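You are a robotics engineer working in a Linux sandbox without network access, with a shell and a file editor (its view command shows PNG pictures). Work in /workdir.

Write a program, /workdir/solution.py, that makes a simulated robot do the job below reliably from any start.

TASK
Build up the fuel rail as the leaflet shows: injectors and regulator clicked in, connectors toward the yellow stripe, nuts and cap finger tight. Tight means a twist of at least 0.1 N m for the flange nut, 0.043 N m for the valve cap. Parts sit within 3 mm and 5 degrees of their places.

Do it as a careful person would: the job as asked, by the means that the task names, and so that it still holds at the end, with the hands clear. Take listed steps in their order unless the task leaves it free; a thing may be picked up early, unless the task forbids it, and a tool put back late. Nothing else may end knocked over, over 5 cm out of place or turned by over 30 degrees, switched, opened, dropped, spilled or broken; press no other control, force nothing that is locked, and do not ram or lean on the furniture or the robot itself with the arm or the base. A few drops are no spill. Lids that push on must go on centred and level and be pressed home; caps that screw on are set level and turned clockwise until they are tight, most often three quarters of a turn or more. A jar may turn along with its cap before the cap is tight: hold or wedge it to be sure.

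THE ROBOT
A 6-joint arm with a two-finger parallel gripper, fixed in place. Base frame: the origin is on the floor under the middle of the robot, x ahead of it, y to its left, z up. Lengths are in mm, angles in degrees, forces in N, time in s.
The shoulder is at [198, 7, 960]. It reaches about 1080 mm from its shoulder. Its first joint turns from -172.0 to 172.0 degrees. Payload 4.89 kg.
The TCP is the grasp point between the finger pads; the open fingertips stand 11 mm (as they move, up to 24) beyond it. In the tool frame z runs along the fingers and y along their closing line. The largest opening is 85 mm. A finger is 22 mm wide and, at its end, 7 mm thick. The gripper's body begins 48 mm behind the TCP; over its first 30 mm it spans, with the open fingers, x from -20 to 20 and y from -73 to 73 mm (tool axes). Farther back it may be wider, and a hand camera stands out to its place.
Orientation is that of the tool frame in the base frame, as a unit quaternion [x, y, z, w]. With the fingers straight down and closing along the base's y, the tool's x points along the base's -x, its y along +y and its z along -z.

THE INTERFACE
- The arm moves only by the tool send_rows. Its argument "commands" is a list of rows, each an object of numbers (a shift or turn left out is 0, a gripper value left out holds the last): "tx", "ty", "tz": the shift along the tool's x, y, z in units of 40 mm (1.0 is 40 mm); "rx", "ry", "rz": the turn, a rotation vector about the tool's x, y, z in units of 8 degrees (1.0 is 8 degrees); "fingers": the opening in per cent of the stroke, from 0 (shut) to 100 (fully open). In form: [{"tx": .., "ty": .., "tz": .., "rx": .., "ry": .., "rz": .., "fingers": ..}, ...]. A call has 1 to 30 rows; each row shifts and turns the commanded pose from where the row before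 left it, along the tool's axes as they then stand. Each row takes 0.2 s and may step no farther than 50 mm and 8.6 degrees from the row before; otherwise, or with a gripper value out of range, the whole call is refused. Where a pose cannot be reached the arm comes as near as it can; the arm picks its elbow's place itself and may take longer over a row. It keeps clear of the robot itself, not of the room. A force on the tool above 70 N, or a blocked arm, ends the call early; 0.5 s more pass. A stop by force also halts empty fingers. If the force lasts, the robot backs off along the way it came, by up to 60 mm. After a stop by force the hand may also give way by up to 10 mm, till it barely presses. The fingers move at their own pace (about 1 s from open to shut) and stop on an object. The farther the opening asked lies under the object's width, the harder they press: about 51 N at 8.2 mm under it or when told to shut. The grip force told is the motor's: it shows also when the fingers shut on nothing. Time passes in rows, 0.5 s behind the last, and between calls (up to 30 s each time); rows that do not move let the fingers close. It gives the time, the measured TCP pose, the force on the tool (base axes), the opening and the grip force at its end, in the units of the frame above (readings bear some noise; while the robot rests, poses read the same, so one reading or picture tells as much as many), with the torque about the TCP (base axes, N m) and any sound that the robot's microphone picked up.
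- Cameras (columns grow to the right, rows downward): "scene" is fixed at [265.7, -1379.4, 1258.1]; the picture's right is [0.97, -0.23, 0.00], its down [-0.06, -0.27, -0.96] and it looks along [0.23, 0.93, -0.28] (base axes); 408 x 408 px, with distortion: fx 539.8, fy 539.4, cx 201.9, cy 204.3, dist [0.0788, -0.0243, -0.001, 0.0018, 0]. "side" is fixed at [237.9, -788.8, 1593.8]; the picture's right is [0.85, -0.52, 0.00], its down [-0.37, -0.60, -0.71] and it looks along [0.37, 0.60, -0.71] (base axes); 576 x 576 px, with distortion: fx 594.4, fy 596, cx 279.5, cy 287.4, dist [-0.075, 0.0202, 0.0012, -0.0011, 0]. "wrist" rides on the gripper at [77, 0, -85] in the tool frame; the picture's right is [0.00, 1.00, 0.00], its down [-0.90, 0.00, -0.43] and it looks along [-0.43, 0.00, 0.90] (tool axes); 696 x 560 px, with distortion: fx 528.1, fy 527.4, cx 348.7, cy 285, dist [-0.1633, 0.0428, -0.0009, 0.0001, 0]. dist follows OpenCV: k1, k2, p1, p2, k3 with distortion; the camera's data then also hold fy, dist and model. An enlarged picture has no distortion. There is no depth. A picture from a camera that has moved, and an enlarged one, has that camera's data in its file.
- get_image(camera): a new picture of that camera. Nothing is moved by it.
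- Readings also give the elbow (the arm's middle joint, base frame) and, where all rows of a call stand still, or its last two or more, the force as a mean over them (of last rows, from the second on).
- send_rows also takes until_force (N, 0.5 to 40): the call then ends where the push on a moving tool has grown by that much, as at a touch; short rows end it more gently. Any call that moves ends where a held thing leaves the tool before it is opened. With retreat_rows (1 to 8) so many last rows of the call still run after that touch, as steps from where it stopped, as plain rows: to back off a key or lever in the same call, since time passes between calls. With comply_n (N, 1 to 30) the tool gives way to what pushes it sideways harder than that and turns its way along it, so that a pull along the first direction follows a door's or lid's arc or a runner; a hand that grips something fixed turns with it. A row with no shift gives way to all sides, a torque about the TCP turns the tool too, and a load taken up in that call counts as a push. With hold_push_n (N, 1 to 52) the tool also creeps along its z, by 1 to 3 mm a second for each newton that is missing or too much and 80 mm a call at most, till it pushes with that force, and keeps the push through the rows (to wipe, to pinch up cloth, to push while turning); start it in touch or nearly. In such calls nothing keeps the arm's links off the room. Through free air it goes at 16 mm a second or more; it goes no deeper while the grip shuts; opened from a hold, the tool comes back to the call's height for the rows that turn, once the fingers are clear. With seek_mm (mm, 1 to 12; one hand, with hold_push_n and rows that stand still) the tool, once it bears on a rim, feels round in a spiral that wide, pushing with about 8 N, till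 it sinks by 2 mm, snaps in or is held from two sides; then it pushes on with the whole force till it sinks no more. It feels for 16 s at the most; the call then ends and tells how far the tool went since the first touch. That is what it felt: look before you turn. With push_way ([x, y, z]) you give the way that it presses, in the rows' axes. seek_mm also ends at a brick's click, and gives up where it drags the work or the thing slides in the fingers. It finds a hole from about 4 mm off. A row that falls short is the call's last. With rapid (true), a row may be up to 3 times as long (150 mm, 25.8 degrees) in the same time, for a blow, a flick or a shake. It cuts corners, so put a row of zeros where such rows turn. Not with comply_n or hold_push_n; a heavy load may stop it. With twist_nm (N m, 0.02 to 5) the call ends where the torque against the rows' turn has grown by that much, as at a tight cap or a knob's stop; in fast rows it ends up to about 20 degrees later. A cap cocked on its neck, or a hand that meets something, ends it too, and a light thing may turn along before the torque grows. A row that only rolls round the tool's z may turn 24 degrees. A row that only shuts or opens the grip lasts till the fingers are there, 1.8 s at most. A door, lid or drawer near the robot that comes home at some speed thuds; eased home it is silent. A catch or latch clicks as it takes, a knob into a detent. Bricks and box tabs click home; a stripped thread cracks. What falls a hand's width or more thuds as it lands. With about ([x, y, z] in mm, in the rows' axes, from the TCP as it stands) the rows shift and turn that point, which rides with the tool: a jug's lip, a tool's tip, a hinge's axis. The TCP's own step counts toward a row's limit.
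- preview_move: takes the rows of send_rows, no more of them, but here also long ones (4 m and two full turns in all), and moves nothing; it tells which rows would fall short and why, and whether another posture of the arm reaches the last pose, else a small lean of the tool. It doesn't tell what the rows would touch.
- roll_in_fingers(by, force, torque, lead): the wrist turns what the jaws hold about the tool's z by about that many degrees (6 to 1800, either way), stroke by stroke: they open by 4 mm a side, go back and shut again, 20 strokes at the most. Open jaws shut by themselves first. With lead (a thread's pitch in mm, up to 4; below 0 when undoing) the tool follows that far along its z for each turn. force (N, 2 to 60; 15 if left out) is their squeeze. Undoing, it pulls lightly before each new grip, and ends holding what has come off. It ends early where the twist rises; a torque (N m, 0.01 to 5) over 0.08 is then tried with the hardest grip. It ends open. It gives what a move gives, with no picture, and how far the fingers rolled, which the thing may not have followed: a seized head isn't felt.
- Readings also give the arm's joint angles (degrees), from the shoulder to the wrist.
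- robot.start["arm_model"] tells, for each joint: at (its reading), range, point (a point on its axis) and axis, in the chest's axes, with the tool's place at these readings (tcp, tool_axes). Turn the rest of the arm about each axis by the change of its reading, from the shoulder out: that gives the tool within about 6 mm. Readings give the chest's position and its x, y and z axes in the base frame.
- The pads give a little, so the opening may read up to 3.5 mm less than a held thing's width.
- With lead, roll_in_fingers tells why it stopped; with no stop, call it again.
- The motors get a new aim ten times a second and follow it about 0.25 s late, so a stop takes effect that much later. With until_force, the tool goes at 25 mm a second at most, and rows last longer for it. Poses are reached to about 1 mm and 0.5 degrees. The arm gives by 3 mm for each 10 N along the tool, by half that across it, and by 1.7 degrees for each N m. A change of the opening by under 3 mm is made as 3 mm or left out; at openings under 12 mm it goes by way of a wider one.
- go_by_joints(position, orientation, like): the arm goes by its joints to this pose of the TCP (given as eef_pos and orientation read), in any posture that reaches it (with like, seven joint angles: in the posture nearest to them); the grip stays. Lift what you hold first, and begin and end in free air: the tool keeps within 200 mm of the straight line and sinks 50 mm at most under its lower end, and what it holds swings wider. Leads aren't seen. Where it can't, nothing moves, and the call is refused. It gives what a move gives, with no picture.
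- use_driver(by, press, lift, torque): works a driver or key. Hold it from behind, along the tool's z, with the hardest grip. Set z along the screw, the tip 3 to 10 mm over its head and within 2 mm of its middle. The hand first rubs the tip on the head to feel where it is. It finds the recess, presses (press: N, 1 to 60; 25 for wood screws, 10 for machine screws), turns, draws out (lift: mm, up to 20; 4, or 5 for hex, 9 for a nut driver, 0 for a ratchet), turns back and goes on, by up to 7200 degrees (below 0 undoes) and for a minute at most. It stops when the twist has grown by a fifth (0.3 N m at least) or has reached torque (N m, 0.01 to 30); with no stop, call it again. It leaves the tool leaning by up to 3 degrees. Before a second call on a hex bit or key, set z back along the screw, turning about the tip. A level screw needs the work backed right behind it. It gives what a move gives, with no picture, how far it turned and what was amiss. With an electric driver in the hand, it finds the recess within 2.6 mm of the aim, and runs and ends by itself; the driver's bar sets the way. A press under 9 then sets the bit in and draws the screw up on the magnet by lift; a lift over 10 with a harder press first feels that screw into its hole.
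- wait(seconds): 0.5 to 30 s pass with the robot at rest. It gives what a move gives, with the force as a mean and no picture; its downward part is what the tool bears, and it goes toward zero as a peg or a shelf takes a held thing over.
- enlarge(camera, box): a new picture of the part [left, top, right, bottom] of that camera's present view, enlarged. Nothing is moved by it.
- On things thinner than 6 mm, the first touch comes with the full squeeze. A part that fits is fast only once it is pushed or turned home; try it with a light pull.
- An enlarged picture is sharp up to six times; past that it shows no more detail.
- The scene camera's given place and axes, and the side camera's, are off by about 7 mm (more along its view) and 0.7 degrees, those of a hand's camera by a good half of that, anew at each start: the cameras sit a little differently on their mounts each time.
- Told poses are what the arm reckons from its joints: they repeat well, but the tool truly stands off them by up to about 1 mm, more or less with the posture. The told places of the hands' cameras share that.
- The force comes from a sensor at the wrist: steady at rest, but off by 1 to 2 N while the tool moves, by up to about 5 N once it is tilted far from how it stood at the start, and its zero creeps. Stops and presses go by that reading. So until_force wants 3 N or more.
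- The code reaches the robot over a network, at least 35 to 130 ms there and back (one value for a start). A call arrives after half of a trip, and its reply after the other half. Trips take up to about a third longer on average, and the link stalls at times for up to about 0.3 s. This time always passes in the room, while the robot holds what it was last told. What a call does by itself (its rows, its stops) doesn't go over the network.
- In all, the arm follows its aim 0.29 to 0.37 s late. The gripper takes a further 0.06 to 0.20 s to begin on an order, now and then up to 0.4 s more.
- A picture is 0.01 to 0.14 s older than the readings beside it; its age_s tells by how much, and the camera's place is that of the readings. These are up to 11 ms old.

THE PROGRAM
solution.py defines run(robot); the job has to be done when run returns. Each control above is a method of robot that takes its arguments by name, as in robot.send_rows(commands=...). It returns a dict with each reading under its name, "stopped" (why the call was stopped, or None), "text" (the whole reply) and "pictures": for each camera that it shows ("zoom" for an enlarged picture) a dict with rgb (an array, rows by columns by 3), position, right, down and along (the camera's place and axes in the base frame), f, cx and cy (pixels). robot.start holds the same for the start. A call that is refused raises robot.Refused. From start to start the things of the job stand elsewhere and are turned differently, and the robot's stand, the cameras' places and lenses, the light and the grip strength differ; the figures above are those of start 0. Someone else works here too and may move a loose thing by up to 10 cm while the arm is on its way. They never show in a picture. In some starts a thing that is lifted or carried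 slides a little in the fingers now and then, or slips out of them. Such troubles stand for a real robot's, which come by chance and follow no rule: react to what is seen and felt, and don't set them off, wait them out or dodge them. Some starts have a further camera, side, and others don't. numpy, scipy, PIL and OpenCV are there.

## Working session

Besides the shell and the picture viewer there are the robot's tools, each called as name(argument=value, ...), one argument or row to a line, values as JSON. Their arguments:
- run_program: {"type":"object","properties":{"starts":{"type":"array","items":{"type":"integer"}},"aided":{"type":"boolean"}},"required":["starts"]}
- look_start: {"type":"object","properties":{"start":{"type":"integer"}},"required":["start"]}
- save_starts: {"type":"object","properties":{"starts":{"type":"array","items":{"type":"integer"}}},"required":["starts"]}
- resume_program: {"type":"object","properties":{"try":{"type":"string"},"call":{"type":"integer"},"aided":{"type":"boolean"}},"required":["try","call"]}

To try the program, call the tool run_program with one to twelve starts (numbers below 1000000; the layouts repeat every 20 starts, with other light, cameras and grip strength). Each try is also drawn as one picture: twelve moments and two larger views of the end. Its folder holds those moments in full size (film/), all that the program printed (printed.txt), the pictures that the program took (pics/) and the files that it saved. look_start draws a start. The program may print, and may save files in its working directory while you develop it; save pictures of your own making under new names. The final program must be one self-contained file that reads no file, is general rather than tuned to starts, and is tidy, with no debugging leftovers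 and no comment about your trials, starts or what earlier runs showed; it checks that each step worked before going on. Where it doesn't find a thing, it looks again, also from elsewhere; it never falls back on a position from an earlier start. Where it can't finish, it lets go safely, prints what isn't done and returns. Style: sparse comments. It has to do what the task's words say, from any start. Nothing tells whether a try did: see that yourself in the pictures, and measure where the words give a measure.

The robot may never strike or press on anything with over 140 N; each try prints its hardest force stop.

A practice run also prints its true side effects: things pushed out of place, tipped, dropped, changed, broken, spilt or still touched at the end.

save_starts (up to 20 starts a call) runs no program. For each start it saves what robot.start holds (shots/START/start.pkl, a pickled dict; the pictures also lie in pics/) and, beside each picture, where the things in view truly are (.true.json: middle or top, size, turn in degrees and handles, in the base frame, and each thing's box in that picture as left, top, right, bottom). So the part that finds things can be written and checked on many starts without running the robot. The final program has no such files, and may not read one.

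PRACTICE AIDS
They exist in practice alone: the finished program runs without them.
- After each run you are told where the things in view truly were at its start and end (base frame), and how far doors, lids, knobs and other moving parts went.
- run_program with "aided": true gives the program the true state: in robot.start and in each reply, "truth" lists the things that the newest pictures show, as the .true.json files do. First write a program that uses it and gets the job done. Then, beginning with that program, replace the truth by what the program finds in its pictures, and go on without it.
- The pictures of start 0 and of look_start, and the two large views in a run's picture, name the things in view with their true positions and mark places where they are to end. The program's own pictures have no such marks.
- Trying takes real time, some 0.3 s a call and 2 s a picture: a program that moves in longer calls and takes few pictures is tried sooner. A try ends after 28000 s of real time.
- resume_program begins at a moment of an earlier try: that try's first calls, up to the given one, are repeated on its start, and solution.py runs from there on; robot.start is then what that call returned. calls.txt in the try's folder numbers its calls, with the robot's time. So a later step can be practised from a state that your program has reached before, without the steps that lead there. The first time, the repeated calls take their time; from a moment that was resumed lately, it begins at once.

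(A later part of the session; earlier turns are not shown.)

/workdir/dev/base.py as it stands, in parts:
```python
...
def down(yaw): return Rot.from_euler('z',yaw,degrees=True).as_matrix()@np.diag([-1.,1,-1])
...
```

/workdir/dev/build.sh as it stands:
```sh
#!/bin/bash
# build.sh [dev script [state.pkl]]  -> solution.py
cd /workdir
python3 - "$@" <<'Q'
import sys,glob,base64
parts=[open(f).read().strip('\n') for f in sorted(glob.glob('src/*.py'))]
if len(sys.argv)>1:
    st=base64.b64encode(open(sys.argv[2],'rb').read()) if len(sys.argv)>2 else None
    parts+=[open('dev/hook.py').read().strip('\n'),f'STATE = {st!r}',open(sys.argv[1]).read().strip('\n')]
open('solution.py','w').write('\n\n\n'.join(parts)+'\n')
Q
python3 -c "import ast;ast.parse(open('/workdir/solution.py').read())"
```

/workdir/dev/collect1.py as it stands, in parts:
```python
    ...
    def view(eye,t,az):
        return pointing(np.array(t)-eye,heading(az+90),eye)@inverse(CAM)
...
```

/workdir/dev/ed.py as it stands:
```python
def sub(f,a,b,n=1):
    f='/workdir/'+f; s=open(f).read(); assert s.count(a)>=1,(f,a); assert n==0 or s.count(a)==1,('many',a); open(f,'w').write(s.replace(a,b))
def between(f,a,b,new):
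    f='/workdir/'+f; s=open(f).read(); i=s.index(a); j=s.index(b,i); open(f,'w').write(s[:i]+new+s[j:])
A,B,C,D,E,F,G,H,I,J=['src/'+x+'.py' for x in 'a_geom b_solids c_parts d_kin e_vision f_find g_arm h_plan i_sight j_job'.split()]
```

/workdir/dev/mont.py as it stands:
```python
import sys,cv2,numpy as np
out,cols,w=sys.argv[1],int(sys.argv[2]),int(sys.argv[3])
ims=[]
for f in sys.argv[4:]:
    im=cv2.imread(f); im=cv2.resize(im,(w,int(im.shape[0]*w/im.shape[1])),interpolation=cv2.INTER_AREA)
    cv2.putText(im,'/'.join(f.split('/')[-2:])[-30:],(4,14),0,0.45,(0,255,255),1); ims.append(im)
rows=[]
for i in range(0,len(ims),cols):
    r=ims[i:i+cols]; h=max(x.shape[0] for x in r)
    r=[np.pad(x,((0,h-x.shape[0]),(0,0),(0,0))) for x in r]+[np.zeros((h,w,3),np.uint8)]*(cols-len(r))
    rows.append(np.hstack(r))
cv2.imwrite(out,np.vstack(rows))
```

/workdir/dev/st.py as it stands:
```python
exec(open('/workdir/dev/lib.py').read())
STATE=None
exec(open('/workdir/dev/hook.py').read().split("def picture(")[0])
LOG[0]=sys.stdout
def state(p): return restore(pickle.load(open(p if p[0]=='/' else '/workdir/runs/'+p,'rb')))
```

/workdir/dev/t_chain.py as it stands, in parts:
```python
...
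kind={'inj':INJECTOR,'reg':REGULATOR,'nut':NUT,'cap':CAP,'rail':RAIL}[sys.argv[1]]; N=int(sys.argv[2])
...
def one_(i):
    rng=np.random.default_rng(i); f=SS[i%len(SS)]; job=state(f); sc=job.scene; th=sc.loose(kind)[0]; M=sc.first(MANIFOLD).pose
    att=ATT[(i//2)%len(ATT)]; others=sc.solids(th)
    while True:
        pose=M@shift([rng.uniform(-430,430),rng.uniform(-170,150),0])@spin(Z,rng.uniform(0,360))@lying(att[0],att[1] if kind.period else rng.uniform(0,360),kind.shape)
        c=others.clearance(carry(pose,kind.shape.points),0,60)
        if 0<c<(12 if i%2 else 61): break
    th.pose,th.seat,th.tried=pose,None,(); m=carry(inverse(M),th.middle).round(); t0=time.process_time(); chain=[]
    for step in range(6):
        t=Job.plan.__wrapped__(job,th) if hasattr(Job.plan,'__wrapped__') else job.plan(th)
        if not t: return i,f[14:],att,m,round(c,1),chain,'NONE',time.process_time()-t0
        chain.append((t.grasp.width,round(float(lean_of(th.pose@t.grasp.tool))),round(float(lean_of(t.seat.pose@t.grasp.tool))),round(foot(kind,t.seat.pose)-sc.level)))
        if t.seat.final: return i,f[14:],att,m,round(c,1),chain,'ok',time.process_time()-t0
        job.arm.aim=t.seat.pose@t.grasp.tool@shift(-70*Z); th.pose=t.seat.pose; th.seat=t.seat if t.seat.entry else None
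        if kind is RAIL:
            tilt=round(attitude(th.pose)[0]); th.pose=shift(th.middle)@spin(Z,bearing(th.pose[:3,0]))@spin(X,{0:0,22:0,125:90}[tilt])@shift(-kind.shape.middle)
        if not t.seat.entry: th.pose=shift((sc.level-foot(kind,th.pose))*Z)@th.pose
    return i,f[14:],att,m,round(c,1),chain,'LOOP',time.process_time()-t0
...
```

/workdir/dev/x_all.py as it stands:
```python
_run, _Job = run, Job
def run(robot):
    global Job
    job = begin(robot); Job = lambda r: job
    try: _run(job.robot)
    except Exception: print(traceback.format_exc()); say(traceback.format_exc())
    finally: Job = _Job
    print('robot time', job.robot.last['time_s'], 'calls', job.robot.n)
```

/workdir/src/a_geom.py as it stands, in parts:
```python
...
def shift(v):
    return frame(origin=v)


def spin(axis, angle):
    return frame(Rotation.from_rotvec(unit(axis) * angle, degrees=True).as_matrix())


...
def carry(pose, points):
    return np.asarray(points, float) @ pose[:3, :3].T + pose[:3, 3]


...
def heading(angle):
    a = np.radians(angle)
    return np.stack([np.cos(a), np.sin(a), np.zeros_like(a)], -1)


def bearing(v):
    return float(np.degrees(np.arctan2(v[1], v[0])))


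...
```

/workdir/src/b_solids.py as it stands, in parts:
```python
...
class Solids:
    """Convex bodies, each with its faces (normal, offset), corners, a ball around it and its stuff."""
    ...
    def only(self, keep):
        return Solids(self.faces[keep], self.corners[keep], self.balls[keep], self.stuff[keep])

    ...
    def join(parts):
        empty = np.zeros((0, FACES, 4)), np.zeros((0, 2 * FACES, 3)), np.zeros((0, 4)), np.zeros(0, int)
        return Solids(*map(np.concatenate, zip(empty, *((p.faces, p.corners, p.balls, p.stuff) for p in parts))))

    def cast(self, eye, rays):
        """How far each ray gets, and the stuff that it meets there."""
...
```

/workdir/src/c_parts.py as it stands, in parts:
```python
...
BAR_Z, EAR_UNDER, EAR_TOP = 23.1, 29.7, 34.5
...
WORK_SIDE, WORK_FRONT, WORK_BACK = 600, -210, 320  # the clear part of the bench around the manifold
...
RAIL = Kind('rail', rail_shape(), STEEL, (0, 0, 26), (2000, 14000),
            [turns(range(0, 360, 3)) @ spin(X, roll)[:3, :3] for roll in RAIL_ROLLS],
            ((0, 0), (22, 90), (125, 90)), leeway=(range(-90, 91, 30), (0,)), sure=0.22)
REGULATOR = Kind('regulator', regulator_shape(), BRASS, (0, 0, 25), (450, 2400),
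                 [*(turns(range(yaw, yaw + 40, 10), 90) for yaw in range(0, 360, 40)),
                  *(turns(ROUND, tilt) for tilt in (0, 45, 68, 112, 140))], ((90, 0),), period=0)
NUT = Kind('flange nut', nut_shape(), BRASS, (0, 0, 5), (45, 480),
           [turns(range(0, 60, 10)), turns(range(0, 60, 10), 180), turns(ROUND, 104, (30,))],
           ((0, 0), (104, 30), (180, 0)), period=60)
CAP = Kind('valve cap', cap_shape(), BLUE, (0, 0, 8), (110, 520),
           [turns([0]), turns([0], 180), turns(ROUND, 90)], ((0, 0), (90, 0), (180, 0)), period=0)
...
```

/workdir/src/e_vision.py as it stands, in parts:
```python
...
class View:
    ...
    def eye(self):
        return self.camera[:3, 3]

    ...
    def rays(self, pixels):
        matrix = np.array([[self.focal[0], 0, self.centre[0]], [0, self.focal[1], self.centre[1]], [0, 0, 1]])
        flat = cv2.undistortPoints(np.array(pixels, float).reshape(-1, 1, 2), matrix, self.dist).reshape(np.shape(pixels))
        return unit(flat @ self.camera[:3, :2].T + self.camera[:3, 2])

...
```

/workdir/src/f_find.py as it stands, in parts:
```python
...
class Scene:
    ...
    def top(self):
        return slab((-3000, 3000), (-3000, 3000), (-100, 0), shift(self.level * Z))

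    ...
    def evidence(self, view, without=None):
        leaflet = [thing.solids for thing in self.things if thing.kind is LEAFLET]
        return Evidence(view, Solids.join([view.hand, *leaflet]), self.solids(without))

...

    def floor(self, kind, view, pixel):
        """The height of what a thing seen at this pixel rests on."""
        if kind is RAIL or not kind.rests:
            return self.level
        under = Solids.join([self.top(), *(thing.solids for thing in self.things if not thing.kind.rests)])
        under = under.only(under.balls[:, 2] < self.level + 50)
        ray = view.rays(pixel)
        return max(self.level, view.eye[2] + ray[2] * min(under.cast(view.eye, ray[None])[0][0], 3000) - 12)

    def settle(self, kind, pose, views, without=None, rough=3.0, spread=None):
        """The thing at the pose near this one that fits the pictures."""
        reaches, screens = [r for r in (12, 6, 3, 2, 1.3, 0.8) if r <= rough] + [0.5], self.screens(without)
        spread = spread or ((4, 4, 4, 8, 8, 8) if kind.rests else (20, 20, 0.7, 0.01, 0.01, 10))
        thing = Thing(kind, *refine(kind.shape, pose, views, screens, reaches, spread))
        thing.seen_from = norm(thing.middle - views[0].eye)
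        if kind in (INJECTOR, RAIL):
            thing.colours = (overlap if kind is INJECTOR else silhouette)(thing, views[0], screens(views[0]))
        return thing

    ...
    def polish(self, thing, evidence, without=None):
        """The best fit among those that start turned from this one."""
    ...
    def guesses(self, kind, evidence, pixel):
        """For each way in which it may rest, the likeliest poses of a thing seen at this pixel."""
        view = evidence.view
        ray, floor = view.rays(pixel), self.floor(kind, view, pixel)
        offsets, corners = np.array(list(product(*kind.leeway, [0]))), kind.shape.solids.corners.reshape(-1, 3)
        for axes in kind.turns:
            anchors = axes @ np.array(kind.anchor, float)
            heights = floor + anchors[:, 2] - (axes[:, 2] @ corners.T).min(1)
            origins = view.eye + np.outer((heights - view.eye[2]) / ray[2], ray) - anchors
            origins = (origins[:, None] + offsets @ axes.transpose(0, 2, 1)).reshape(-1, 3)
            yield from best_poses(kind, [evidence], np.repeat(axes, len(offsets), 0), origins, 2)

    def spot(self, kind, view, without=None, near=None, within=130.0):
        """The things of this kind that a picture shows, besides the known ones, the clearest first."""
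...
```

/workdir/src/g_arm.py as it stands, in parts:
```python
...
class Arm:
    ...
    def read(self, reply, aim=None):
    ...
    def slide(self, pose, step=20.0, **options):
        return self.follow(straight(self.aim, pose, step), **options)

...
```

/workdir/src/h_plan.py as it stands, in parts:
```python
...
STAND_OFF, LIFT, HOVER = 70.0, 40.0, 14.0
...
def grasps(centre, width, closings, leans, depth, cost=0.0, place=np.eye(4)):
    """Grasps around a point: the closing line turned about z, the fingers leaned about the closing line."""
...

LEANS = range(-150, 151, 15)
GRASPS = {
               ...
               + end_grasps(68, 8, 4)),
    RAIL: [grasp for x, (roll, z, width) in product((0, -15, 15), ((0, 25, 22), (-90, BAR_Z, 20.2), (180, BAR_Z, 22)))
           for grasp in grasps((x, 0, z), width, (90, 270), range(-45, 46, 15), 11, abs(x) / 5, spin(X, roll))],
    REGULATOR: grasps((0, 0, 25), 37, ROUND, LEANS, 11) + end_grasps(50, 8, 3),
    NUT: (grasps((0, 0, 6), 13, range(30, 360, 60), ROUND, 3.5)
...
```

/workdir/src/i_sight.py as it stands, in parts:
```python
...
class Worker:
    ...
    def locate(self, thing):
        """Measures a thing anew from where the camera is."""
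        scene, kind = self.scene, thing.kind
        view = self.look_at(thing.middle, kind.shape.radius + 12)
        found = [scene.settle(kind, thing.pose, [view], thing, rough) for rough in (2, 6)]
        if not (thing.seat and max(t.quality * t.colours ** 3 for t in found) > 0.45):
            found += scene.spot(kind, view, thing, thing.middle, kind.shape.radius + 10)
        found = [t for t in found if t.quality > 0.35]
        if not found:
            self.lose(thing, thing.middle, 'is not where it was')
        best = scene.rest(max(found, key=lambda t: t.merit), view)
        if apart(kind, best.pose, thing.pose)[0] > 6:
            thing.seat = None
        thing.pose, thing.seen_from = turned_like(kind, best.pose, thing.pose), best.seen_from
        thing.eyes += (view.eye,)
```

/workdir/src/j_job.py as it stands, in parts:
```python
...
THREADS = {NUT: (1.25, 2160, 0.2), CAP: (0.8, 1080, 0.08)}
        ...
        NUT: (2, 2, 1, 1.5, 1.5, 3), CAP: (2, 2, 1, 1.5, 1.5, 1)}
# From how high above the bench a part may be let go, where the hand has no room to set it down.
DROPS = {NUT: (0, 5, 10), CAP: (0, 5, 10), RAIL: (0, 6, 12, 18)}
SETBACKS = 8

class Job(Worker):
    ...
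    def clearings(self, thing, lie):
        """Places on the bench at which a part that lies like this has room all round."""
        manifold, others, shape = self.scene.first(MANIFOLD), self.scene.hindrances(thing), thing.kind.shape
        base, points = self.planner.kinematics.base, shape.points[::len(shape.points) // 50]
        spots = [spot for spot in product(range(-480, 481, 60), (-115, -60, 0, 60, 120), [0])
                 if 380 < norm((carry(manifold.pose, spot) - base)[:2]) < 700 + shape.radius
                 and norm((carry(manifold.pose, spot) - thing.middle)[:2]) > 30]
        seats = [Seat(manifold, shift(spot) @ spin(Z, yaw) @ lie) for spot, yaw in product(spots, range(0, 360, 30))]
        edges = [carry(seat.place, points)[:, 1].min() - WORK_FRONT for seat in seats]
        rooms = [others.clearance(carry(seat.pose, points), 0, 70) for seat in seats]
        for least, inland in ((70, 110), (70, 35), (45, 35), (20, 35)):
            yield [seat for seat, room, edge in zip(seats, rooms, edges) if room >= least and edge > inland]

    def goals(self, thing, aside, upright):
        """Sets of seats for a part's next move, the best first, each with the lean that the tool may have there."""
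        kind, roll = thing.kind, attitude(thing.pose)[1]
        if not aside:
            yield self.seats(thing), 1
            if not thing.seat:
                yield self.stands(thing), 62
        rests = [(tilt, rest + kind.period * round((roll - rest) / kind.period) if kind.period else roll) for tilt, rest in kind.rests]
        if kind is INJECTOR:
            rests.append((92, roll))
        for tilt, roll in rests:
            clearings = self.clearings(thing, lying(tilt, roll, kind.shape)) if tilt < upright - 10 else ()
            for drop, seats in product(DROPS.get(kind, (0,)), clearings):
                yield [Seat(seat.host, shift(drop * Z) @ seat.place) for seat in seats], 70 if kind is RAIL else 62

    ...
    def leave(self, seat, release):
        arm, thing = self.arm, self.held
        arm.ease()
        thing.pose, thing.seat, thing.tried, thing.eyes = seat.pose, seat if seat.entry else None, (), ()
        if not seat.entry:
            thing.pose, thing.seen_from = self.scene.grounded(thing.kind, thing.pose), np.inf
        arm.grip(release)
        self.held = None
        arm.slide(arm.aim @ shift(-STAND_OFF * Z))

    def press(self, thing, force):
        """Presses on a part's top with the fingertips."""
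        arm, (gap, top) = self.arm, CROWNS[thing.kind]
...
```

```bash
cd /workdir && ls runs/023_start1/o_2[45]*loc.jpg runs/023_start5/o_3*loc.jpg | tr '\n' ' '; python3 dev/mont.py /tmp/a.png 3 520 runs/023_start1/o_244_loc.jpg runs/023_start1/o_248_loc.jpg $(ls runs/023_start1/o_*loc.jpg | tail -1) $(ls runs/023_start5/o_*loc.jpg | tail -1) runs/023_start7/o_266_loc.jpg runs/023_start7/o_289_loc.jpg; tail -30 runs/023_start5/log.txt | grep -v "rows\|checkp" | cut -c1-150 | head -12
```

```text
runs/023_start1/o_244_loc.jpg runs/023_start1/o_248_loc.jpg runs/023_start1/o_252_loc.jpg runs/023_start1/o_256_loc.jpg runs/023_start1/o_258_loc.jpg runs/023_start5/o_312_loc.jpg runs/023_start5/o_314_loc.jpg runs/023_start5/o_327_loc.jpg runs/023_start5/o_329_loc.jpg runs/023_start5/o_331_loc.jpg runs/023_start5/o_333_loc.jpg   plan rail NONE 4.6s
  locate 329 rail q 0.73 moved [-0.22  0.59  0.89] [-0.02  0.08  0.53] foot 738.9 tilt 88.5 3.4s
  plan rail NONE 4.7s
#! Trouble there is no room to take the rail
  plan rail NONE 4.3s
#! Trouble there is no room to take the rail
  plan rail NONE 4.2s
  plan rail NONE 4.1s
  locate 331 rail q 0.55 moved [ 0.18 -0.25 -0.32] [-0.95 -0.04 -0.41] foot 738.9 tilt 87.5 3.0s
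  plan rail NONE 4.0s
#! Trouble there is no room to take the rail
  plan rail NONE 3.9s
```

View /tmp/a.png

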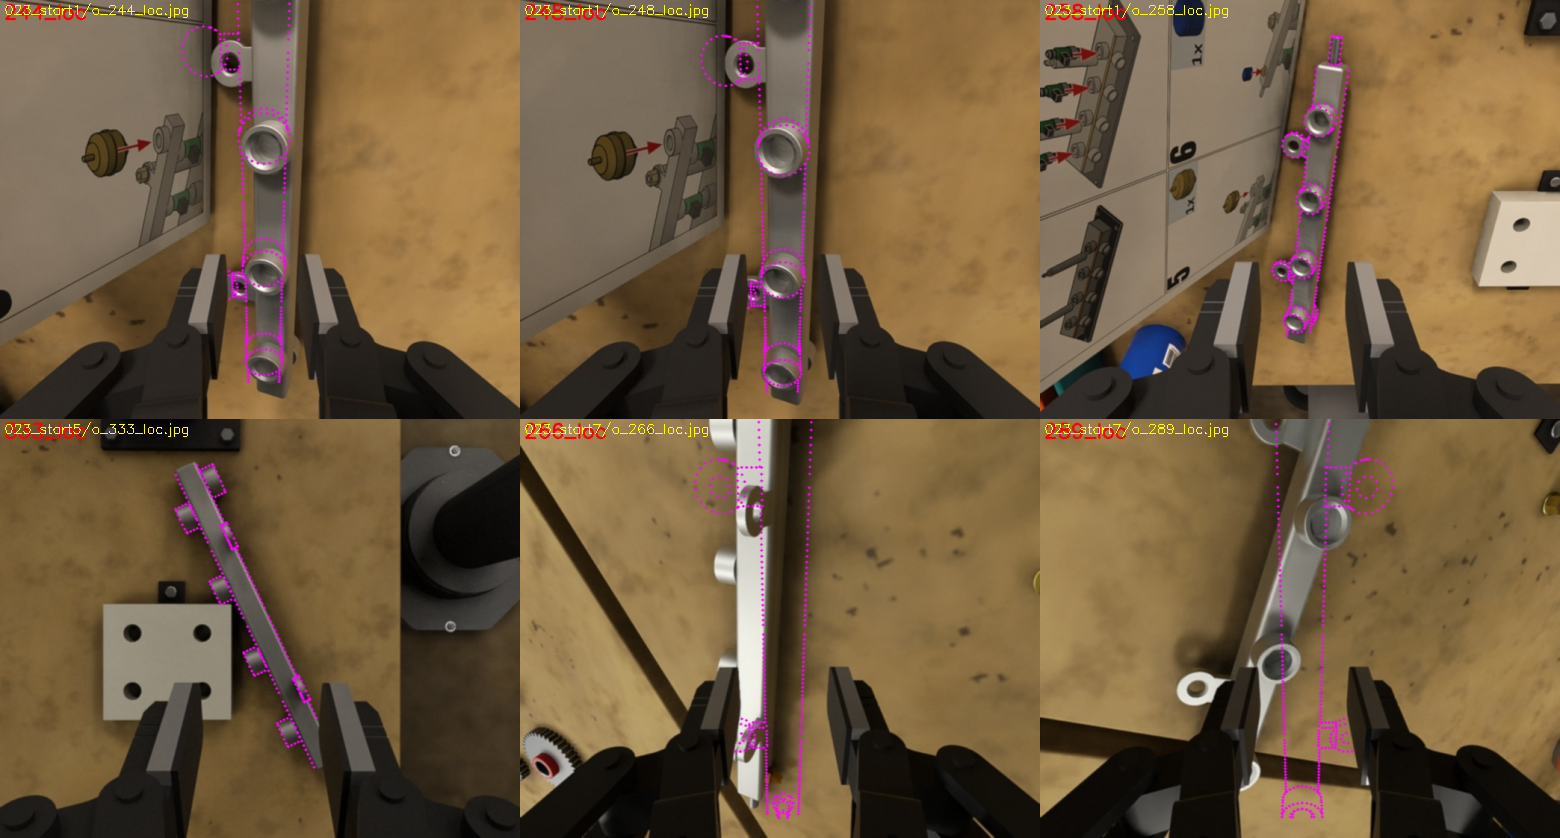

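```bash
cd /workdir && cat > /tmp/e4.py <<'Q'
exec(open('/workdir/dev/ed.py').read())
sub(C,"((0, 0), (22, 90), (125, 90))","((0, 0), (35, 90), (125, 90))")
sub(J,"DROPS = {NUT: (0, 5, 10), CAP: (0, 5, 10), RAIL: (0, 6, 12, 18)}\n","")
sub(J,"# From how high above the bench a part may be let go, where the hand has no room to set it down.\n","")
sub(J,"product(DROPS.get(kind, (0,)), clearings)","product((0, 5, 10) if kind in THREADS else (0,), clearings)")
sub(J,"for seat in seats], 70 if kind is RAIL else 62","for seat in seats], 62")
sub(J,"""        self.held = None
        arm.slide(arm.aim @ shift(-STAND_OFF * Z))
""","""        self.held = None
        if thing.kind is RAIL and abs(arm.aim[2, 1]) > 0.7:  # drawn out level, the upper finger tips it toward the hand
            arm.slide(shift(-20 * heading(bearing(arm.aim[:3, 2]))) @ arm.aim, 5, until_force=12)
        arm.slide(arm.aim @ shift(-STAND_OFF * Z))
""")
sub(J,"""        edges = [carry(seat.place, points)[:, 1].min() - WORK_FRONT for seat in seats]
""","""        edges = [np.min(np.minimum(y - WORK_FRONT, WORK_SIDE - abs(x))) for x, y, _ in (carry(seat.place, points).T for seat in seats)]
""")
between(H,"    RAIL: [grasp for x, (roll","    REGULATOR: grasps",'''    RAIL: (rail_grasps((0, -15, 15, -35, 35), 25, 22, 0) + rail_grasps((0, -15, 15, -35, 35), BAR_Z, 22, 180)
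           + rail_grasps((0, -10, 10), BAR_Z, 20.2, -90) + rail_grasps((-35, 35), 16.6, 33.2, -90)),
''')
sub(H,"LEANS = range(-150",'''def rail_grasps(xs, z, width, roll):
    """Grasps across the bar, from the side that this roll about it turns the top to."""
    return [grasp for x in xs for grasp in grasps((x, 0, z), width, (90, 270), range(-45, 46, 15), 11, abs(x) / 5, spin(X, roll))]


LEANS = range(-150''')
sub(I,"""            found += scene.spot(kind, view, thing, thing.middle, kind.shape.radius + 10)
""","""            found += scene.spot(kind, view, thing, thing.middle, kind.shape.radius + 10)
        if max(t.quality for t in found) < 0.45:
            found.append(scene.polish(found[1], scene.evidence(view, thing), thing))
""")
between(F,"    def floor(self, kind","    def settle(",'''    def floors(self, kind, view, pixel):
        """The heights of what a thing seen at this pixel may rest on."""
        if kind is RAIL or not kind.rests:
            return [self.level]
        under = Solids.join([self.top(), *(thing.solids for thing in self.things if thing.fitted or not thing.kind.rests)])
        ray = view.rays(pixel)
        low, high = (max(self.level, view.eye[2] + ray[2] * min(solids.cast(view.eye, ray[None])[0][0], 3000) - 12)
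                     for solids in (under.only(under.balls[:, 2] < self.level + 50), under))
        return [low, high] if high > low + 15 else [low]

''')
sub(F,"        ray, floor = view.rays(pixel), self.floor(kind, view, pixel)\n","        ray = view.rays(pixel)\n")
sub(F,"        for axes in kind.turns:\n","        for floor, axes in product(self.floors(kind, view, pixel), kind.turns):\n")
sub('dev/t_chain.py',"{0:0,22:0,125:90}","{0:0,35:0,125:90}")
Q
python3 /tmp/e4.py; export OMP_NUM_THREADS=1; timeout 570 python3 dev/t_chain.py rail 30 v 2>&1 | cut -c1-170
```

```text
40 states [(((0, 0), 'ok', 1), 6), (((47, -90), 'ok', 1), 4), (((47, -90), 'ok', 2), 2), (((90, 90), 'ok', 2), 6), (((160, -90), 'ok', 3), 6), (((180, 90), 'ok', 3), 6)] 
0 018_start0/state_225.pkl (0, 0) [118. -84.  23.] 8.1 [(22, 0, 0, 96)] ok 0s
1 019_start2/state_211.pkl (0, 0) [-406.   71.   23.] 7.9 [(22, 0, 0, 96)] ok 0s
2 019_start5/state_187.pkl (47, -90) [-268. -152.   14.] 52.3 [(22, 47, 0, 96)] ok 0s
3 020_start10/state_250.pkl (47, -90) [-108. -141.   14.] 6.3 [(22, 54, 30, 1), (22, 0, 0, 96)] ok 1s
4 020_start4/state_241.pkl (90, 90) [ 260. -114.   26.] 18.4 [(20.2, 0, 55, 1), (22, 0, 0, 96)] ok 4s
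5 020_start6/state_240.pkl (90, 90) [ 121. -136.   26.] 9.4 [(20.2, 15, 56, 0), (22, 0, 0, 96)] ok 3s
6 020_start7/state_228.pkl (160, -90) [-324. -153.   21.] 16.4 [(22, 20, 55, 1), (20.2, 0, 55, 1), (22, 0, 0, 96)] ok 6s
7 020_start9/state_221.pkl (160, -90) [108. 117.  21.] 2.0 [(22, 20, 55, 1), (20.2, 15, 56, 1), (22, 0, 0, 96)] ok 14s
8 021_start1/state_221.pkl (180, 90) [-149.  146.   23.] 15.9 [(22, 0, 55, 0), (20.2, 0, 55, 0), (22, 0, 0, 95)] ok 6s
9 021_start10/state_205.pkl (180, 90) [ 252. -108.   23.] 0.9 [(22, 30, 60, 1), (20.2, 15, 56, 1), (22, 0, 0, 96)] ok 9s
10 021_start11/state_192.pkl (0, 0) [393.  94.  23.] 22.1 [(22, 0, 0, 96)] ok 0s
11 021_start13/state_222.pkl (0, 0) [341. -32.  23.] 7.2 [(22, 0, 0, 96)] ok 0s
12 021_start14/state_204.pkl (47, -90) [-214.  133.   14.] 0.6 [(22, 54, 30, 1), (22, 0, 0, 97)] ok 2s
13 021_start15/state_257.pkl (47, -90) [-205. -145.   14.] 2.8 [(22, 47, 0, 95)] ok 0s
14 021_start16/state_164.pkl (90, 90) [405. -74.  26.] 38.5 [(20.2, 0, 55, 1), (22, 0, 0, 96)] ok 2s
15 021_start3/state_205.pkl (90, 90) [-130. -162.   26.] 1.0 [(20.2, 0, 55, 0), (22, 0, 0, 95)] ok 18s
16 022_start12/state_253.pkl (160, -90) [322. 103.  21.] 5.4 [(22, 20, 55, 1), (20.2, 0, 55, 1), (22, 0, 0, 97)] ok 8s
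17 022_start17/state_227.pkl (160, -90) [ 297. -118.   21.] 1.0 [(22, 20, 55, 0), (20.2, 0, 55, 0), (22, 0, 0, 96)] ok 8s
18 022_start18/state_236.pkl (180, 90) [ 362. -128.   23.] 23.9 [(22, 0, 55, 1), (20.2, 0, 55, 1), (22, 0, 0, 96)] ok 8s
19 022_start19/state_218.pkl (180, 90) [358. 127.  23.] 2.6 [(22, 0, 55, 1), (20.2, 0, 55, 1), (22, 0, 0, 96)] ok 14s
20 022_start20/state_246.pkl (0, 0) [-170. -147.   23.] 33.9 [(22, 0, 0, 96)] ok 0s
21 022_start22/state_236.pkl (0, 0) [391. -61.  23.] 2.3 [(22, 0, 0, 96)] ok 0s
22 022_start24/state_228.pkl (47, -90) [-269. -149.   14.] 13.2 [(22, 47, 0, 95)] ok 0s
23 022_start25/state_187.pkl (47, -90) [406. -18.  14.] 3.6 [(22, 47, 0, 96)] ok 0s
24 022_start26/state_230.pkl (90, 90) [ 381. -160.   26.] 5.7 [(20.2, 15, 56, 1), (22, 0, 0, 96)] ok 3s
25 022_start27/state_310.pkl (90, 90) [ 367. -161.   26.] 1.2 [(20.2, 0, 55, 1), (22, 0, 0, 96)] ok 2s
26 022_start29/state_190.pkl (160, -90) [-140.  119.   21.] 30.9 [(22, 20, 55, 0), (20.2, 0, 55, 0), (22, 0, 0, 96)] ok 7s
27 022_start8/state_224.pkl (160, -90) [310. 120.  21.] 0.7 [(22, 36, 60, 1), (20.2, 15, 56, 1), (22, 0, 0, 96)] ok 7s
28 023_start0/state_223.pkl (180, 90) [303. 113.  23.] 1.1 [(22, 0, 55, 0), (20.2, 15, 56, 0), (22, 0, 0, 96)] ok 7s
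29 023_start1/state_227.pkl (180, 90) [-202. -129.   23.] 11.9 [(22, 0, 55, 0), (20.2, 15, 56, 0), (22, 0, 0, 96)] ok 11s
```

```bash
cd /workdir
dev/build.sh dev/x_all.py
```

```text
(no output)
```

run_program(
  starts=[21,23,28,30,31,32,33,34,35,36,37,38],
)

```text
start 21: the program ran to its end; ended at 1114 s after 366 calls; force stops 0; side effects: none; picture: runs/024_start21/film.png
truly, at the start (base frame, mm): fuel rail middle [728.0, 297.0, 763.0], turned 95.0 degrees; green injector middle [505.0, 216.0, 749.0], turned -135.0 degrees; green injector middle [742.0, 63.0, 749.0], turned -79.0 degrees; green injector middle [554.0, 420.0, 749.0], turned 81.0 degrees; green injector middle [464.0, 23.0, 749.0], turned 119.0 degrees; flange nut middle [518.0, -69.0, 745.0], turned 114.0 degrees; flange nut middle [438.0, -103.0, 745.0], turned 69.0 degrees; pressure regulator middle [765.0, -246.0, 758.0], turned 79.0 degrees; valve cap middle [726.0, -385.0, 748.0], turned 62.0 degrees
truly, at the end (base frame, mm): fuel rail middle [622.0, -10.0, 859.0], turned -90.0 degrees; green injector middle [603.0, -55.0, 812.0], turned -88.0 degrees; green injector middle [603.0, -125.0, 812.0], turned -92.0 degrees; green injector middle [603.0, 85.0, 812.0], turned -88.0 degrees; green injector middle [603.0, 15.0, 812.0], turned -88.0 degrees; flange nut middle [638.0, -90.0, 875.0], turned 88.0 degrees; flange nut middle [638.0, 50.0, 875.0], turned 60.0 degrees; pressure regulator middle [609.0, -145.0, 897.0], turned -123.0 degrees; valve cap middle [609.0, 105.0, 882.0], turned 104.0 degrees; leaflet middle [936.0, 111.0, 873.0], turned -100.0 degrees
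The fuel rail is built up.
robot time 1114.3 calls 366

start 23: the program ran to its end; ended at 1258 s after 434 calls; force stops 0; side effects: none; picture: runs/024_start23/film.png
truly, at the start (base frame, mm): fuel rail middle [558.0, -255.0, 763.0], turned -37.0 degrees; green injector middle [590.0, -68.0, 749.0], turned -36.0 degrees; green injector middle [563.0, -422.0, 749.0], turned 77.0 degrees; green injector middle [706.0, -116.0, 750.0], turned 58.0 degrees; green injector middle [504.0, -525.0, 749.0], turned 149.0 degrees; flange nut middle [43.0, -713.0, 745.0], turned -18.0 degrees; flange nut middle [142.0, -654.0, 745.0], turned 34.0 degrees; pressure regulator middle [368.0, -346.0, 759.0], turned 138.0 degrees; valve cap middle [317.0, -398.0, 748.0], turned 30.0 degrees
truly, at the end (base frame, mm): fuel rail middle [433.0, -447.0, 859.0], turned -135.0 degrees; green injector middle [388.0, -465.0, 812.0], turned -136.0 degrees; green injector middle [487.0, -366.0, 812.0], turned -136.0 degrees; green injector middle [338.0, -515.0, 812.0], turned -136.0 degrees; green injector middle [437.0, -416.0, 812.0], turned -133.0 degrees; flange nut middle [486.0, -416.0, 875.0], turned -88.0 degrees; flange nut middle [387.0, -515.0, 875.0], turned 30.0 degrees; pressure regulator middle [328.0, -533.0, 897.0], turned 30.0 degrees; valve cap middle [505.0, -356.0, 882.0], turned 56.0 degrees; leaflet middle [588.0, -683.0, 873.0], turned -137.0 degrees
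Setback: the injector is not in the fingers.
Setback: the flange nut is not in the fingers.
The fuel rail is built up.
robot time 1257.5 calls 434

start 28: the program ran to its end; ended at 1333 s after 434 calls; force stops 0; side effects: none; picture: runs/024_start28/film.png
truly, at the start (base frame, mm): fuel rail middle [481.0, 32.0, 763.0], turned -79.0 degrees; green injector middle [612.0, 119.0, 752.0], turned 99.0 degrees; green injector middle [831.0, 281.0, 749.0], turned -81.0 degrees; green injector middle [731.0, 241.0, 749.0], turned 26.0 degrees; green injector middle [565.0, 371.0, 749.0], turned 58.0 degrees; flange nut middle [730.0, -127.0, 745.0], turned -102.0 degrees; flange nut middle [512.0, -436.0, 745.0], turned -128.0 degrees; pressure regulator middle [468.0, -212.0, 759.0], turned -7.0 degrees; valve cap middle [586.0, -322.0, 748.0], turned 109.0 degrees
truly, at the end (base frame, mm): fuel rail middle [622.0, -60.0, 859.0], turned -90.0 degrees; green injector middle [603.0, 35.0, 812.0], turned -92.0 degrees; green injector middle [603.0, -35.0, 812.0], turned -88.0 degrees; green injector middle [603.0, -105.0, 812.0], turned -91.0 degrees; green injector middle [603.0, -175.0, 812.0], turned -91.0 degrees; flange nut middle [638.0, -140.0, 875.0], turned -134.0 degrees; flange nut middle [638.0, 0.0, 875.0], turned -104.0 degrees; pressure regulator middle [609.0, -195.0, 897.0], turned -66.0 degrees; valve cap middle [609.0, 55.0, 882.0], turned 146.0 degrees; leaflet middle [926.0, -38.0, 873.0], turned -95.0 degrees
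Setback: the injector is not in the fingers.
Setback: the injector is not in the fingers.
The fuel rail is built up.
robot time 1332.7 calls 434

start 30: the program ran to its end; ended at 1133 s after 376 calls; force stops 0; side effects: none; picture: runs/024_start30/film.png
truly, at the start (base frame, mm): fuel rail middle [413.0, 87.0, 763.0], turned 87.0 degrees; green injector middle [654.0, 250.0, 749.0], turned -177.0 degrees; green injector middle [523.0, 405.0, 749.0], turned -29.0 degrees; green injector middle [679.0, 49.0, 749.0], turned 150.0 degrees; green injector middle [490.0, -8.0, 755.0], turned -156.0 degrees; flange nut middle [700.0, -210.0, 745.0], turned -173.0 degrees; flange nut middle [554.0, -287.0, 745.0], turned 119.0 degrees; pressure regulator middle [420.0, -189.0, 758.0], turned 125.0 degrees; valve cap middle [448.0, -265.0, 748.0], turned -142.0 degrees; leaflet middle [846.0, -55.0, 873.0], turned -87.0 degrees
truly, at the end (base frame, mm): fuel rail middle [572.0, -60.0, 859.0], turned -90.0 degrees; green injector middle [553.0, -175.0, 812.0], turned -91.0 degrees; green injector middle [553.0, -35.0, 812.0], turned -89.0 degrees; green injector middle [553.0, 35.0, 812.0], turned -92.0 degrees; green injector middle [553.0, -105.0, 812.0], turned -92.0 degrees; flange nut middle [588.0, -140.0, 875.0], turned 162.0 degrees; flange nut middle [588.0, 0.0, 875.0], turned 136.0 degrees; pressure regulator middle [559.0, -195.0, 897.0], turned 149.0 degrees; valve cap middle [559.0, 55.0, 882.0], turned -90.0 degrees; leaflet middle [846.0, -55.0, 873.0], turned -87.0 degrees
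Setback: the injector has moved in the fingers.
Setback: the flange nut is not in the fingers.
Setback: the regulator sits badly in the fingers.
Setback: the regulator is not in the fingers.
The fuel rail is built up.
robot time 1133.1 calls 376

start 31: the program ran to its end; ended at 1096 s after 352 calls; force stops 0; side effects: none; picture: runs/024_start31/film.png
truly, at the start (base frame, mm): fuel rail middle [718.0, 144.0, 763.0], turned -89.0 degrees; green injector middle [538.0, -6.0, 752.0], turned 169.0 degrees; green injector middle [666.0, 369.0, 749.0], turned 169.0 degrees; green injector middle [630.0, 99.0, 749.0], turned -89.0 degrees; green injector middle [476.0, 238.0, 749.0], turned 85.0 degrees; flange nut middle [487.0, -203.0, 745.0], turned 153.0 degrees; flange nut middle [721.0, -234.0, 745.0], turned -130.0 degrees; pressure regulator middle [633.0, -440.0, 759.0], turned 162.0 degrees; valve cap middle [711.0, -449.0, 748.0], turned -49.0 degrees
truly, at the end (base frame, mm): fuel rail middle [622.0, -110.0, 859.0], turned -90.0 degrees; green injector middle [603.0, -85.0, 812.0], turned -91.0 degrees; green injector middle [603.0, -225.0, 812.0], turned -89.0 degrees; green injector middle [603.0, -15.0, 812.0], turned -89.0 degrees; green injector middle [603.0, -155.0, 812.0], turned -88.0 degrees; flange nut middle [638.0, -190.0, 875.0], turned 134.0 degrees; flange nut middle [638.0, -50.0, 875.0], turned -134.0 degrees; pressure regulator middle [609.0, -245.0, 897.0], turned -169.0 degrees; valve cap middle [609.0, 5.0, 882.0], turned -7.0 degrees; leaflet middle [877.0, -159.0, 873.0], turned -91.0 degrees
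The fuel rail is built up.
robot time 1096.4 calls 352

start 32: the program ran to its end; ended at 1296 s after 425 calls; force stops 0; side effects: none; picture: runs/024_start32/film.png
truly, at the start (base frame, mm): fuel rail middle [757.0, 81.0, 763.0], turned -1.0 degrees; green injector middle [978.0, 161.0, 749.0], turned -127.0 degrees; green injector middle [727.0, 278.0, 749.0], turned 66.0 degrees; green injector middle [937.0, 254.0, 749.0], turned 31.0 degrees; green injector middle [882.0, 1.0, 749.0], turned 83.0 degrees; flange nut middle [855.0, -152.0, 745.0], turned -154.0 degrees; flange nut middle [731.0, -409.0, 745.0], turned 36.0 degrees; pressure regulator middle [756.0, -472.0, 758.0], turned -30.0 degrees; valve cap middle [699.0, -567.0, 748.0], turned -89.0 degrees
truly, at the end (base frame, mm): fuel rail middle [772.0, -160.0, 859.0], turned -90.0 degrees; green injector middle [753.0, -65.0, 812.0], turned -92.0 degrees; green injector middle [753.0, -205.0, 812.0], turned -92.0 degrees; green injector middle [753.0, -275.0, 812.0], turned -89.0 degrees; green injector middle [753.0, -135.0, 812.0], turned -89.0 degrees; flange nut middle [788.0, -240.0, 875.0], turned -166.0 degrees; flange nut middle [788.0, -100.0, 875.0], turned 44.0 degrees; pressure regulator middle [759.0, -295.0, 897.0], turned -136.0 degrees; valve cap middle [759.0, -45.0, 882.0], turned -61.0 degrees; leaflet middle [1066.0, -174.0, 873.0], turned -99.0 degrees
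The fuel rail is built up.
robot time 1295.8 calls 425

start 33: the program ran to its end; ended at 1222 s after 412 calls; force stops 0; side effects: none; picture: runs/024_start33/film.png
truly, at the start (base frame, mm): fuel rail middle [643.0, 28.0, 763.0], turned 1.0 degrees; green injector middle [609.0, -82.0, 757.0], turned -12.0 degrees; green injector middle [508.0, -60.0, 749.0], turned 178.0 degrees; green injector middle [770.0, -80.0, 749.0], turned -142.0 degrees; green injector middle [876.0, 107.0, 749.0], turned -165.0 degrees; flange nut middle [804.0, -483.0, 745.0], turned -101.0 degrees; flange nut middle [604.0, -526.0, 745.0], turned -161.0 degrees; pressure regulator middle [768.0, -283.0, 758.0], turned -107.0 degrees; valve cap middle [846.0, -519.0, 748.0], turned 88.0 degrees
truly, at the end (base frame, mm): fuel rail middle [672.0, -210.0, 859.0], turned -90.0 degrees; green injector middle [653.0, -325.0, 812.0], turned -91.0 degrees; green injector middle [653.0, -255.0, 812.0], turned -89.0 degrees; green injector middle [653.0, -185.0, 812.0], turned -91.0 degrees; green injector middle [653.0, -115.0, 812.0], turned -91.0 degrees; flange nut middle [688.0, -290.0, 875.0], turned -104.0 degrees; flange nut middle [688.0, -150.0, 875.0], turned -134.0 degrees; pressure regulator middle [659.0, -345.0, 897.0], turned -120.0 degrees; valve cap middle [659.0, -95.0, 882.0], turned -125.0 degrees; leaflet middle [987.0, -211.0, 873.0], turned -100.0 degrees
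Setback: the injector is not in the fingers.
The fuel rail is built up.
robot time 1222.2 calls 412

start 34: the program ran to its end; ended at 1098 s after 369 calls; force stops 0; side effects: none; picture: runs/024_start34/film.png
truly, at the start (base frame, mm): fuel rail middle [608.0, -471.0, 763.0], turned -127.0 degrees; green injector middle [604.0, -274.0, 749.0], turned -86.0 degrees; green injector middle [508.0, -178.0, 749.0], turned 73.0 degrees; green injector middle [336.0, -688.0, 749.0], turned 122.0 degrees; green injector middle [418.0, -485.0, 757.0], turned 15.0 degrees; flange nut middle [74.0, -594.0, 745.0], turned 178.0 degrees; flange nut middle [42.0, -757.0, 745.0], turned 34.0 degrees; pressure regulator middle [6.0, -804.0, 758.0], turned -171.0 degrees; valve cap middle [143.0, -589.0, 748.0], turned -21.0 degrees; leaflet middle [479.0, -838.0, 873.0], turned -137.0 degrees
truly, at the end (base frame, mm): fuel rail middle [291.0, -588.0, 859.0], turned -135.0 degrees; green injector middle [345.0, -508.0, 812.0], turned -133.0 degrees; green injector middle [246.0, -607.0, 812.0], turned -134.0 degrees; green injector middle [296.0, -557.0, 812.0], turned -134.0 degrees; green injector middle [197.0, -656.0, 812.0], turned -134.0 degrees; flange nut middle [246.0, -656.0, 875.0], turned 166.0 degrees; flange nut middle [345.0, -557.0, 875.0], turned 60.0 degrees; pressure regulator middle [187.0, -675.0, 897.0], turned -163.0 degrees; valve cap middle [364.0, -498.0, 882.0], turned -3.0 degrees; leaflet middle [479.0, -838.0, 873.0], turned -137.0 degrees
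The fuel rail is built up.
robot time 1097.9 calls 369

start 35: the program ran to its end; ended at 1267 s after 416 calls; force stops 0; side effects: none; picture: runs/024_start35/film.png
truly, at the start (base frame, mm): fuel rail middle [695.0, 137.0, 763.0], turned 152.0 degrees; green injector middle [693.0, 322.0, 749.0], turned -41.0 degrees; green injector middle [659.0, 265.0, 749.0], turned -99.0 degrees; green injector middle [474.0, 350.0, 749.0], turned -131.0 degrees; green injector middle [591.0, 520.0, 749.0], turned 136.0 degrees; flange nut middle [718.0, -89.0, 745.0], turned -130.0 degrees; flange nut middle [533.0, -444.0, 745.0], turned 69.0 degrees; pressure regulator middle [483.0, -382.0, 759.0], turned -39.0 degrees; valve cap middle [614.0, -414.0, 748.0], turned -19.0 degrees; leaflet middle [978.0, 52.0, 873.0], turned -88.0 degrees
truly, at the end (base frame, mm): fuel rail middle [622.0, -10.0, 859.0], turned -90.0 degrees; green injector middle [603.0, -55.0, 812.0], turned -89.0 degrees; green injector middle [603.0, 85.0, 812.0], turned -92.0 degrees; green injector middle [603.0, 15.0, 812.0], turned -94.0 degrees; green injector middle [603.0, -125.0, 812.0], turned -91.0 degrees; flange nut middle [638.0, -90.0, 875.0], turned -167.0 degrees; flange nut middle [638.0, 50.0, 875.0], turned 107.0 degrees; pressure regulator middle [609.0, -145.0, 897.0], turned 11.0 degrees; valve cap middle [609.0, 105.0, 882.0], turned 33.0 degrees; leaflet middle [978.0, 52.0, 873.0], turned -88.0 degrees
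Setback: the injector is not in the fingers.
The fuel rail is built up.
robot time 1267.3 calls 416

start 36: the program ran to its end; ended at 1082 s after 353 calls; force stops 0; side effects: none; picture: runs/024_start36/film.png
truly, at the start (base frame, mm): fuel rail middle [773.0, 377.0, 763.0], turned 10.0 degrees; green injector middle [602.0, 577.0, 749.0], turned 40.0 degrees; green injector middle [824.0, 239.0, 749.0], turned -146.0 degrees; green injector middle [646.0, 278.0, 757.0], turned 134.0 degrees; green injector middle [683.0, 196.0, 781.0], turned 75.0 degrees; flange nut middle [695.0, -227.0, 745.0], turned -34.0 degrees; flange nut middle [582.0, 75.0, 745.0], turned 150.0 degrees; pressure regulator middle [632.0, -55.0, 758.0], turned -12.0 degrees; valve cap middle [876.0, -212.0, 748.0], turned 60.0 degrees
truly, at the end (base frame, mm): fuel rail middle [722.0, 140.0, 859.0], turned -90.0 degrees; green injector middle [703.0, 235.0, 812.0], turned -89.0 degrees; green injector middle [703.0, 165.0, 812.0], turned -88.0 degrees; green injector middle [703.0, 25.0, 812.0], turned -89.0 degrees; green injector middle [703.0, 95.0, 812.0], turned -89.0 degrees; flange nut middle [738.0, 200.0, 875.0], turned -13.0 degrees; flange nut middle [738.0, 60.0, 875.0], turned 135.0 degrees; pressure regulator middle [709.0, 5.0, 897.0], turned -32.0 degrees; valve cap middle [709.0, 255.0, 882.0], turned 90.0 degrees
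Setback: the regulator is not where the fingers sought it.
Setback: the regulator is not where it was.
The fuel rail is built up.
robot time 1082.0 calls 353

start 37: the program ran to its end; ended at 1277 s after 429 calls; force stops 0; side effects: none; picture: runs/024_start37/film.png
truly, at the start (base frame, mm): fuel rail middle [897.0, 33.0, 763.0], turned -178.0 degrees; green injector middle [834.0, -87.0, 752.0], turned -2.0 degrees; green injector middle [686.0, -148.0, 754.0], turned 154.0 degrees; green injector middle [880.0, 113.0, 749.0], turned -22.0 degrees; green injector middle [917.0, -181.0, 749.0], turned 43.0 degrees; flange nut middle [933.0, -354.0, 745.0], turned 12.0 degrees; flange nut middle [675.0, -601.0, 745.0], turned -152.0 degrees; pressure regulator middle [660.0, -302.0, 758.0], turned 41.0 degrees; valve cap middle [870.0, -489.0, 748.0], turned 88.0 degrees
truly, at the end (base frame, mm): fuel rail middle [772.0, -210.0, 859.0], turned -90.0 degrees; green injector middle [753.0, -255.0, 812.0], turned -89.0 degrees; green injector middle [753.0, -185.0, 812.0], turned -89.0 degrees; green injector middle [753.0, -115.0, 812.0], turned -89.0 degrees; green injector middle [753.0, -325.0, 812.0], turned -89.0 degrees; flange nut middle [788.0, -150.0, 875.0], turned 46.0 degrees; flange nut middle [788.0, -290.0, 875.0], turned -149.0 degrees; pressure regulator middle [759.0, -345.0, 897.0], turned 166.0 degrees; valve cap middle [759.0, -95.0, 882.0], turned -167.0 degrees; leaflet middle [1087.0, -238.0, 873.0], turned -83.0 degrees
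Setback: there is no free way for the arm.
The fuel rail is built up.
robot time 1276.5 calls 429

start 38: the program ran to its end; ended at 1113 s after 352 calls; force stops 0; side effects: none; picture: runs/024_start38/film.png
truly, at the start (base frame, mm): fuel rail middle [660.0, 118.0, 763.0], turned 0.0 degrees; green injector middle [867.0, 140.0, 749.0], turned 143.0 degrees; green injector middle [517.0, 210.0, 749.0], turned 54.0 degrees; green injector middle [696.0, 314.0, 749.0], turned -124.0 degrees; green injector middle [672.0, 48.0, 757.0], turned -138.0 degrees; flange nut middle [544.0, -230.0, 745.0], turned 82.0 degrees; flange nut middle [650.0, -463.0, 745.0], turned 17.0 degrees; pressure regulator middle [668.0, -551.0, 758.0], turned 168.0 degrees; valve cap middle [521.0, -281.0, 748.0], turned -107.0 degrees
truly, at the end (base frame, mm): fuel rail middle [672.0, -110.0, 859.0], turned -90.0 degrees; green injector middle [653.0, -155.0, 812.0], turned -92.0 degrees; green injector middle [653.0, -225.0, 812.0], turned -88.0 degrees; green injector middle [653.0, -15.0, 812.0], turned -92.0 degrees; green injector middle [653.0, -85.0, 812.0], turned -91.0 degrees; flange nut middle [688.0, -190.0, 875.0], turned 59.0 degrees; flange nut middle [688.0, -50.0, 875.0], turned 19.0 degrees; pressure regulator middle [659.0, -245.0, 897.0], turned -149.0 degrees; valve cap middle [659.0, 5.0, 882.0], turned -76.0 degrees
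The fuel rail is built up.
robot time 1112.6 calls 352
```

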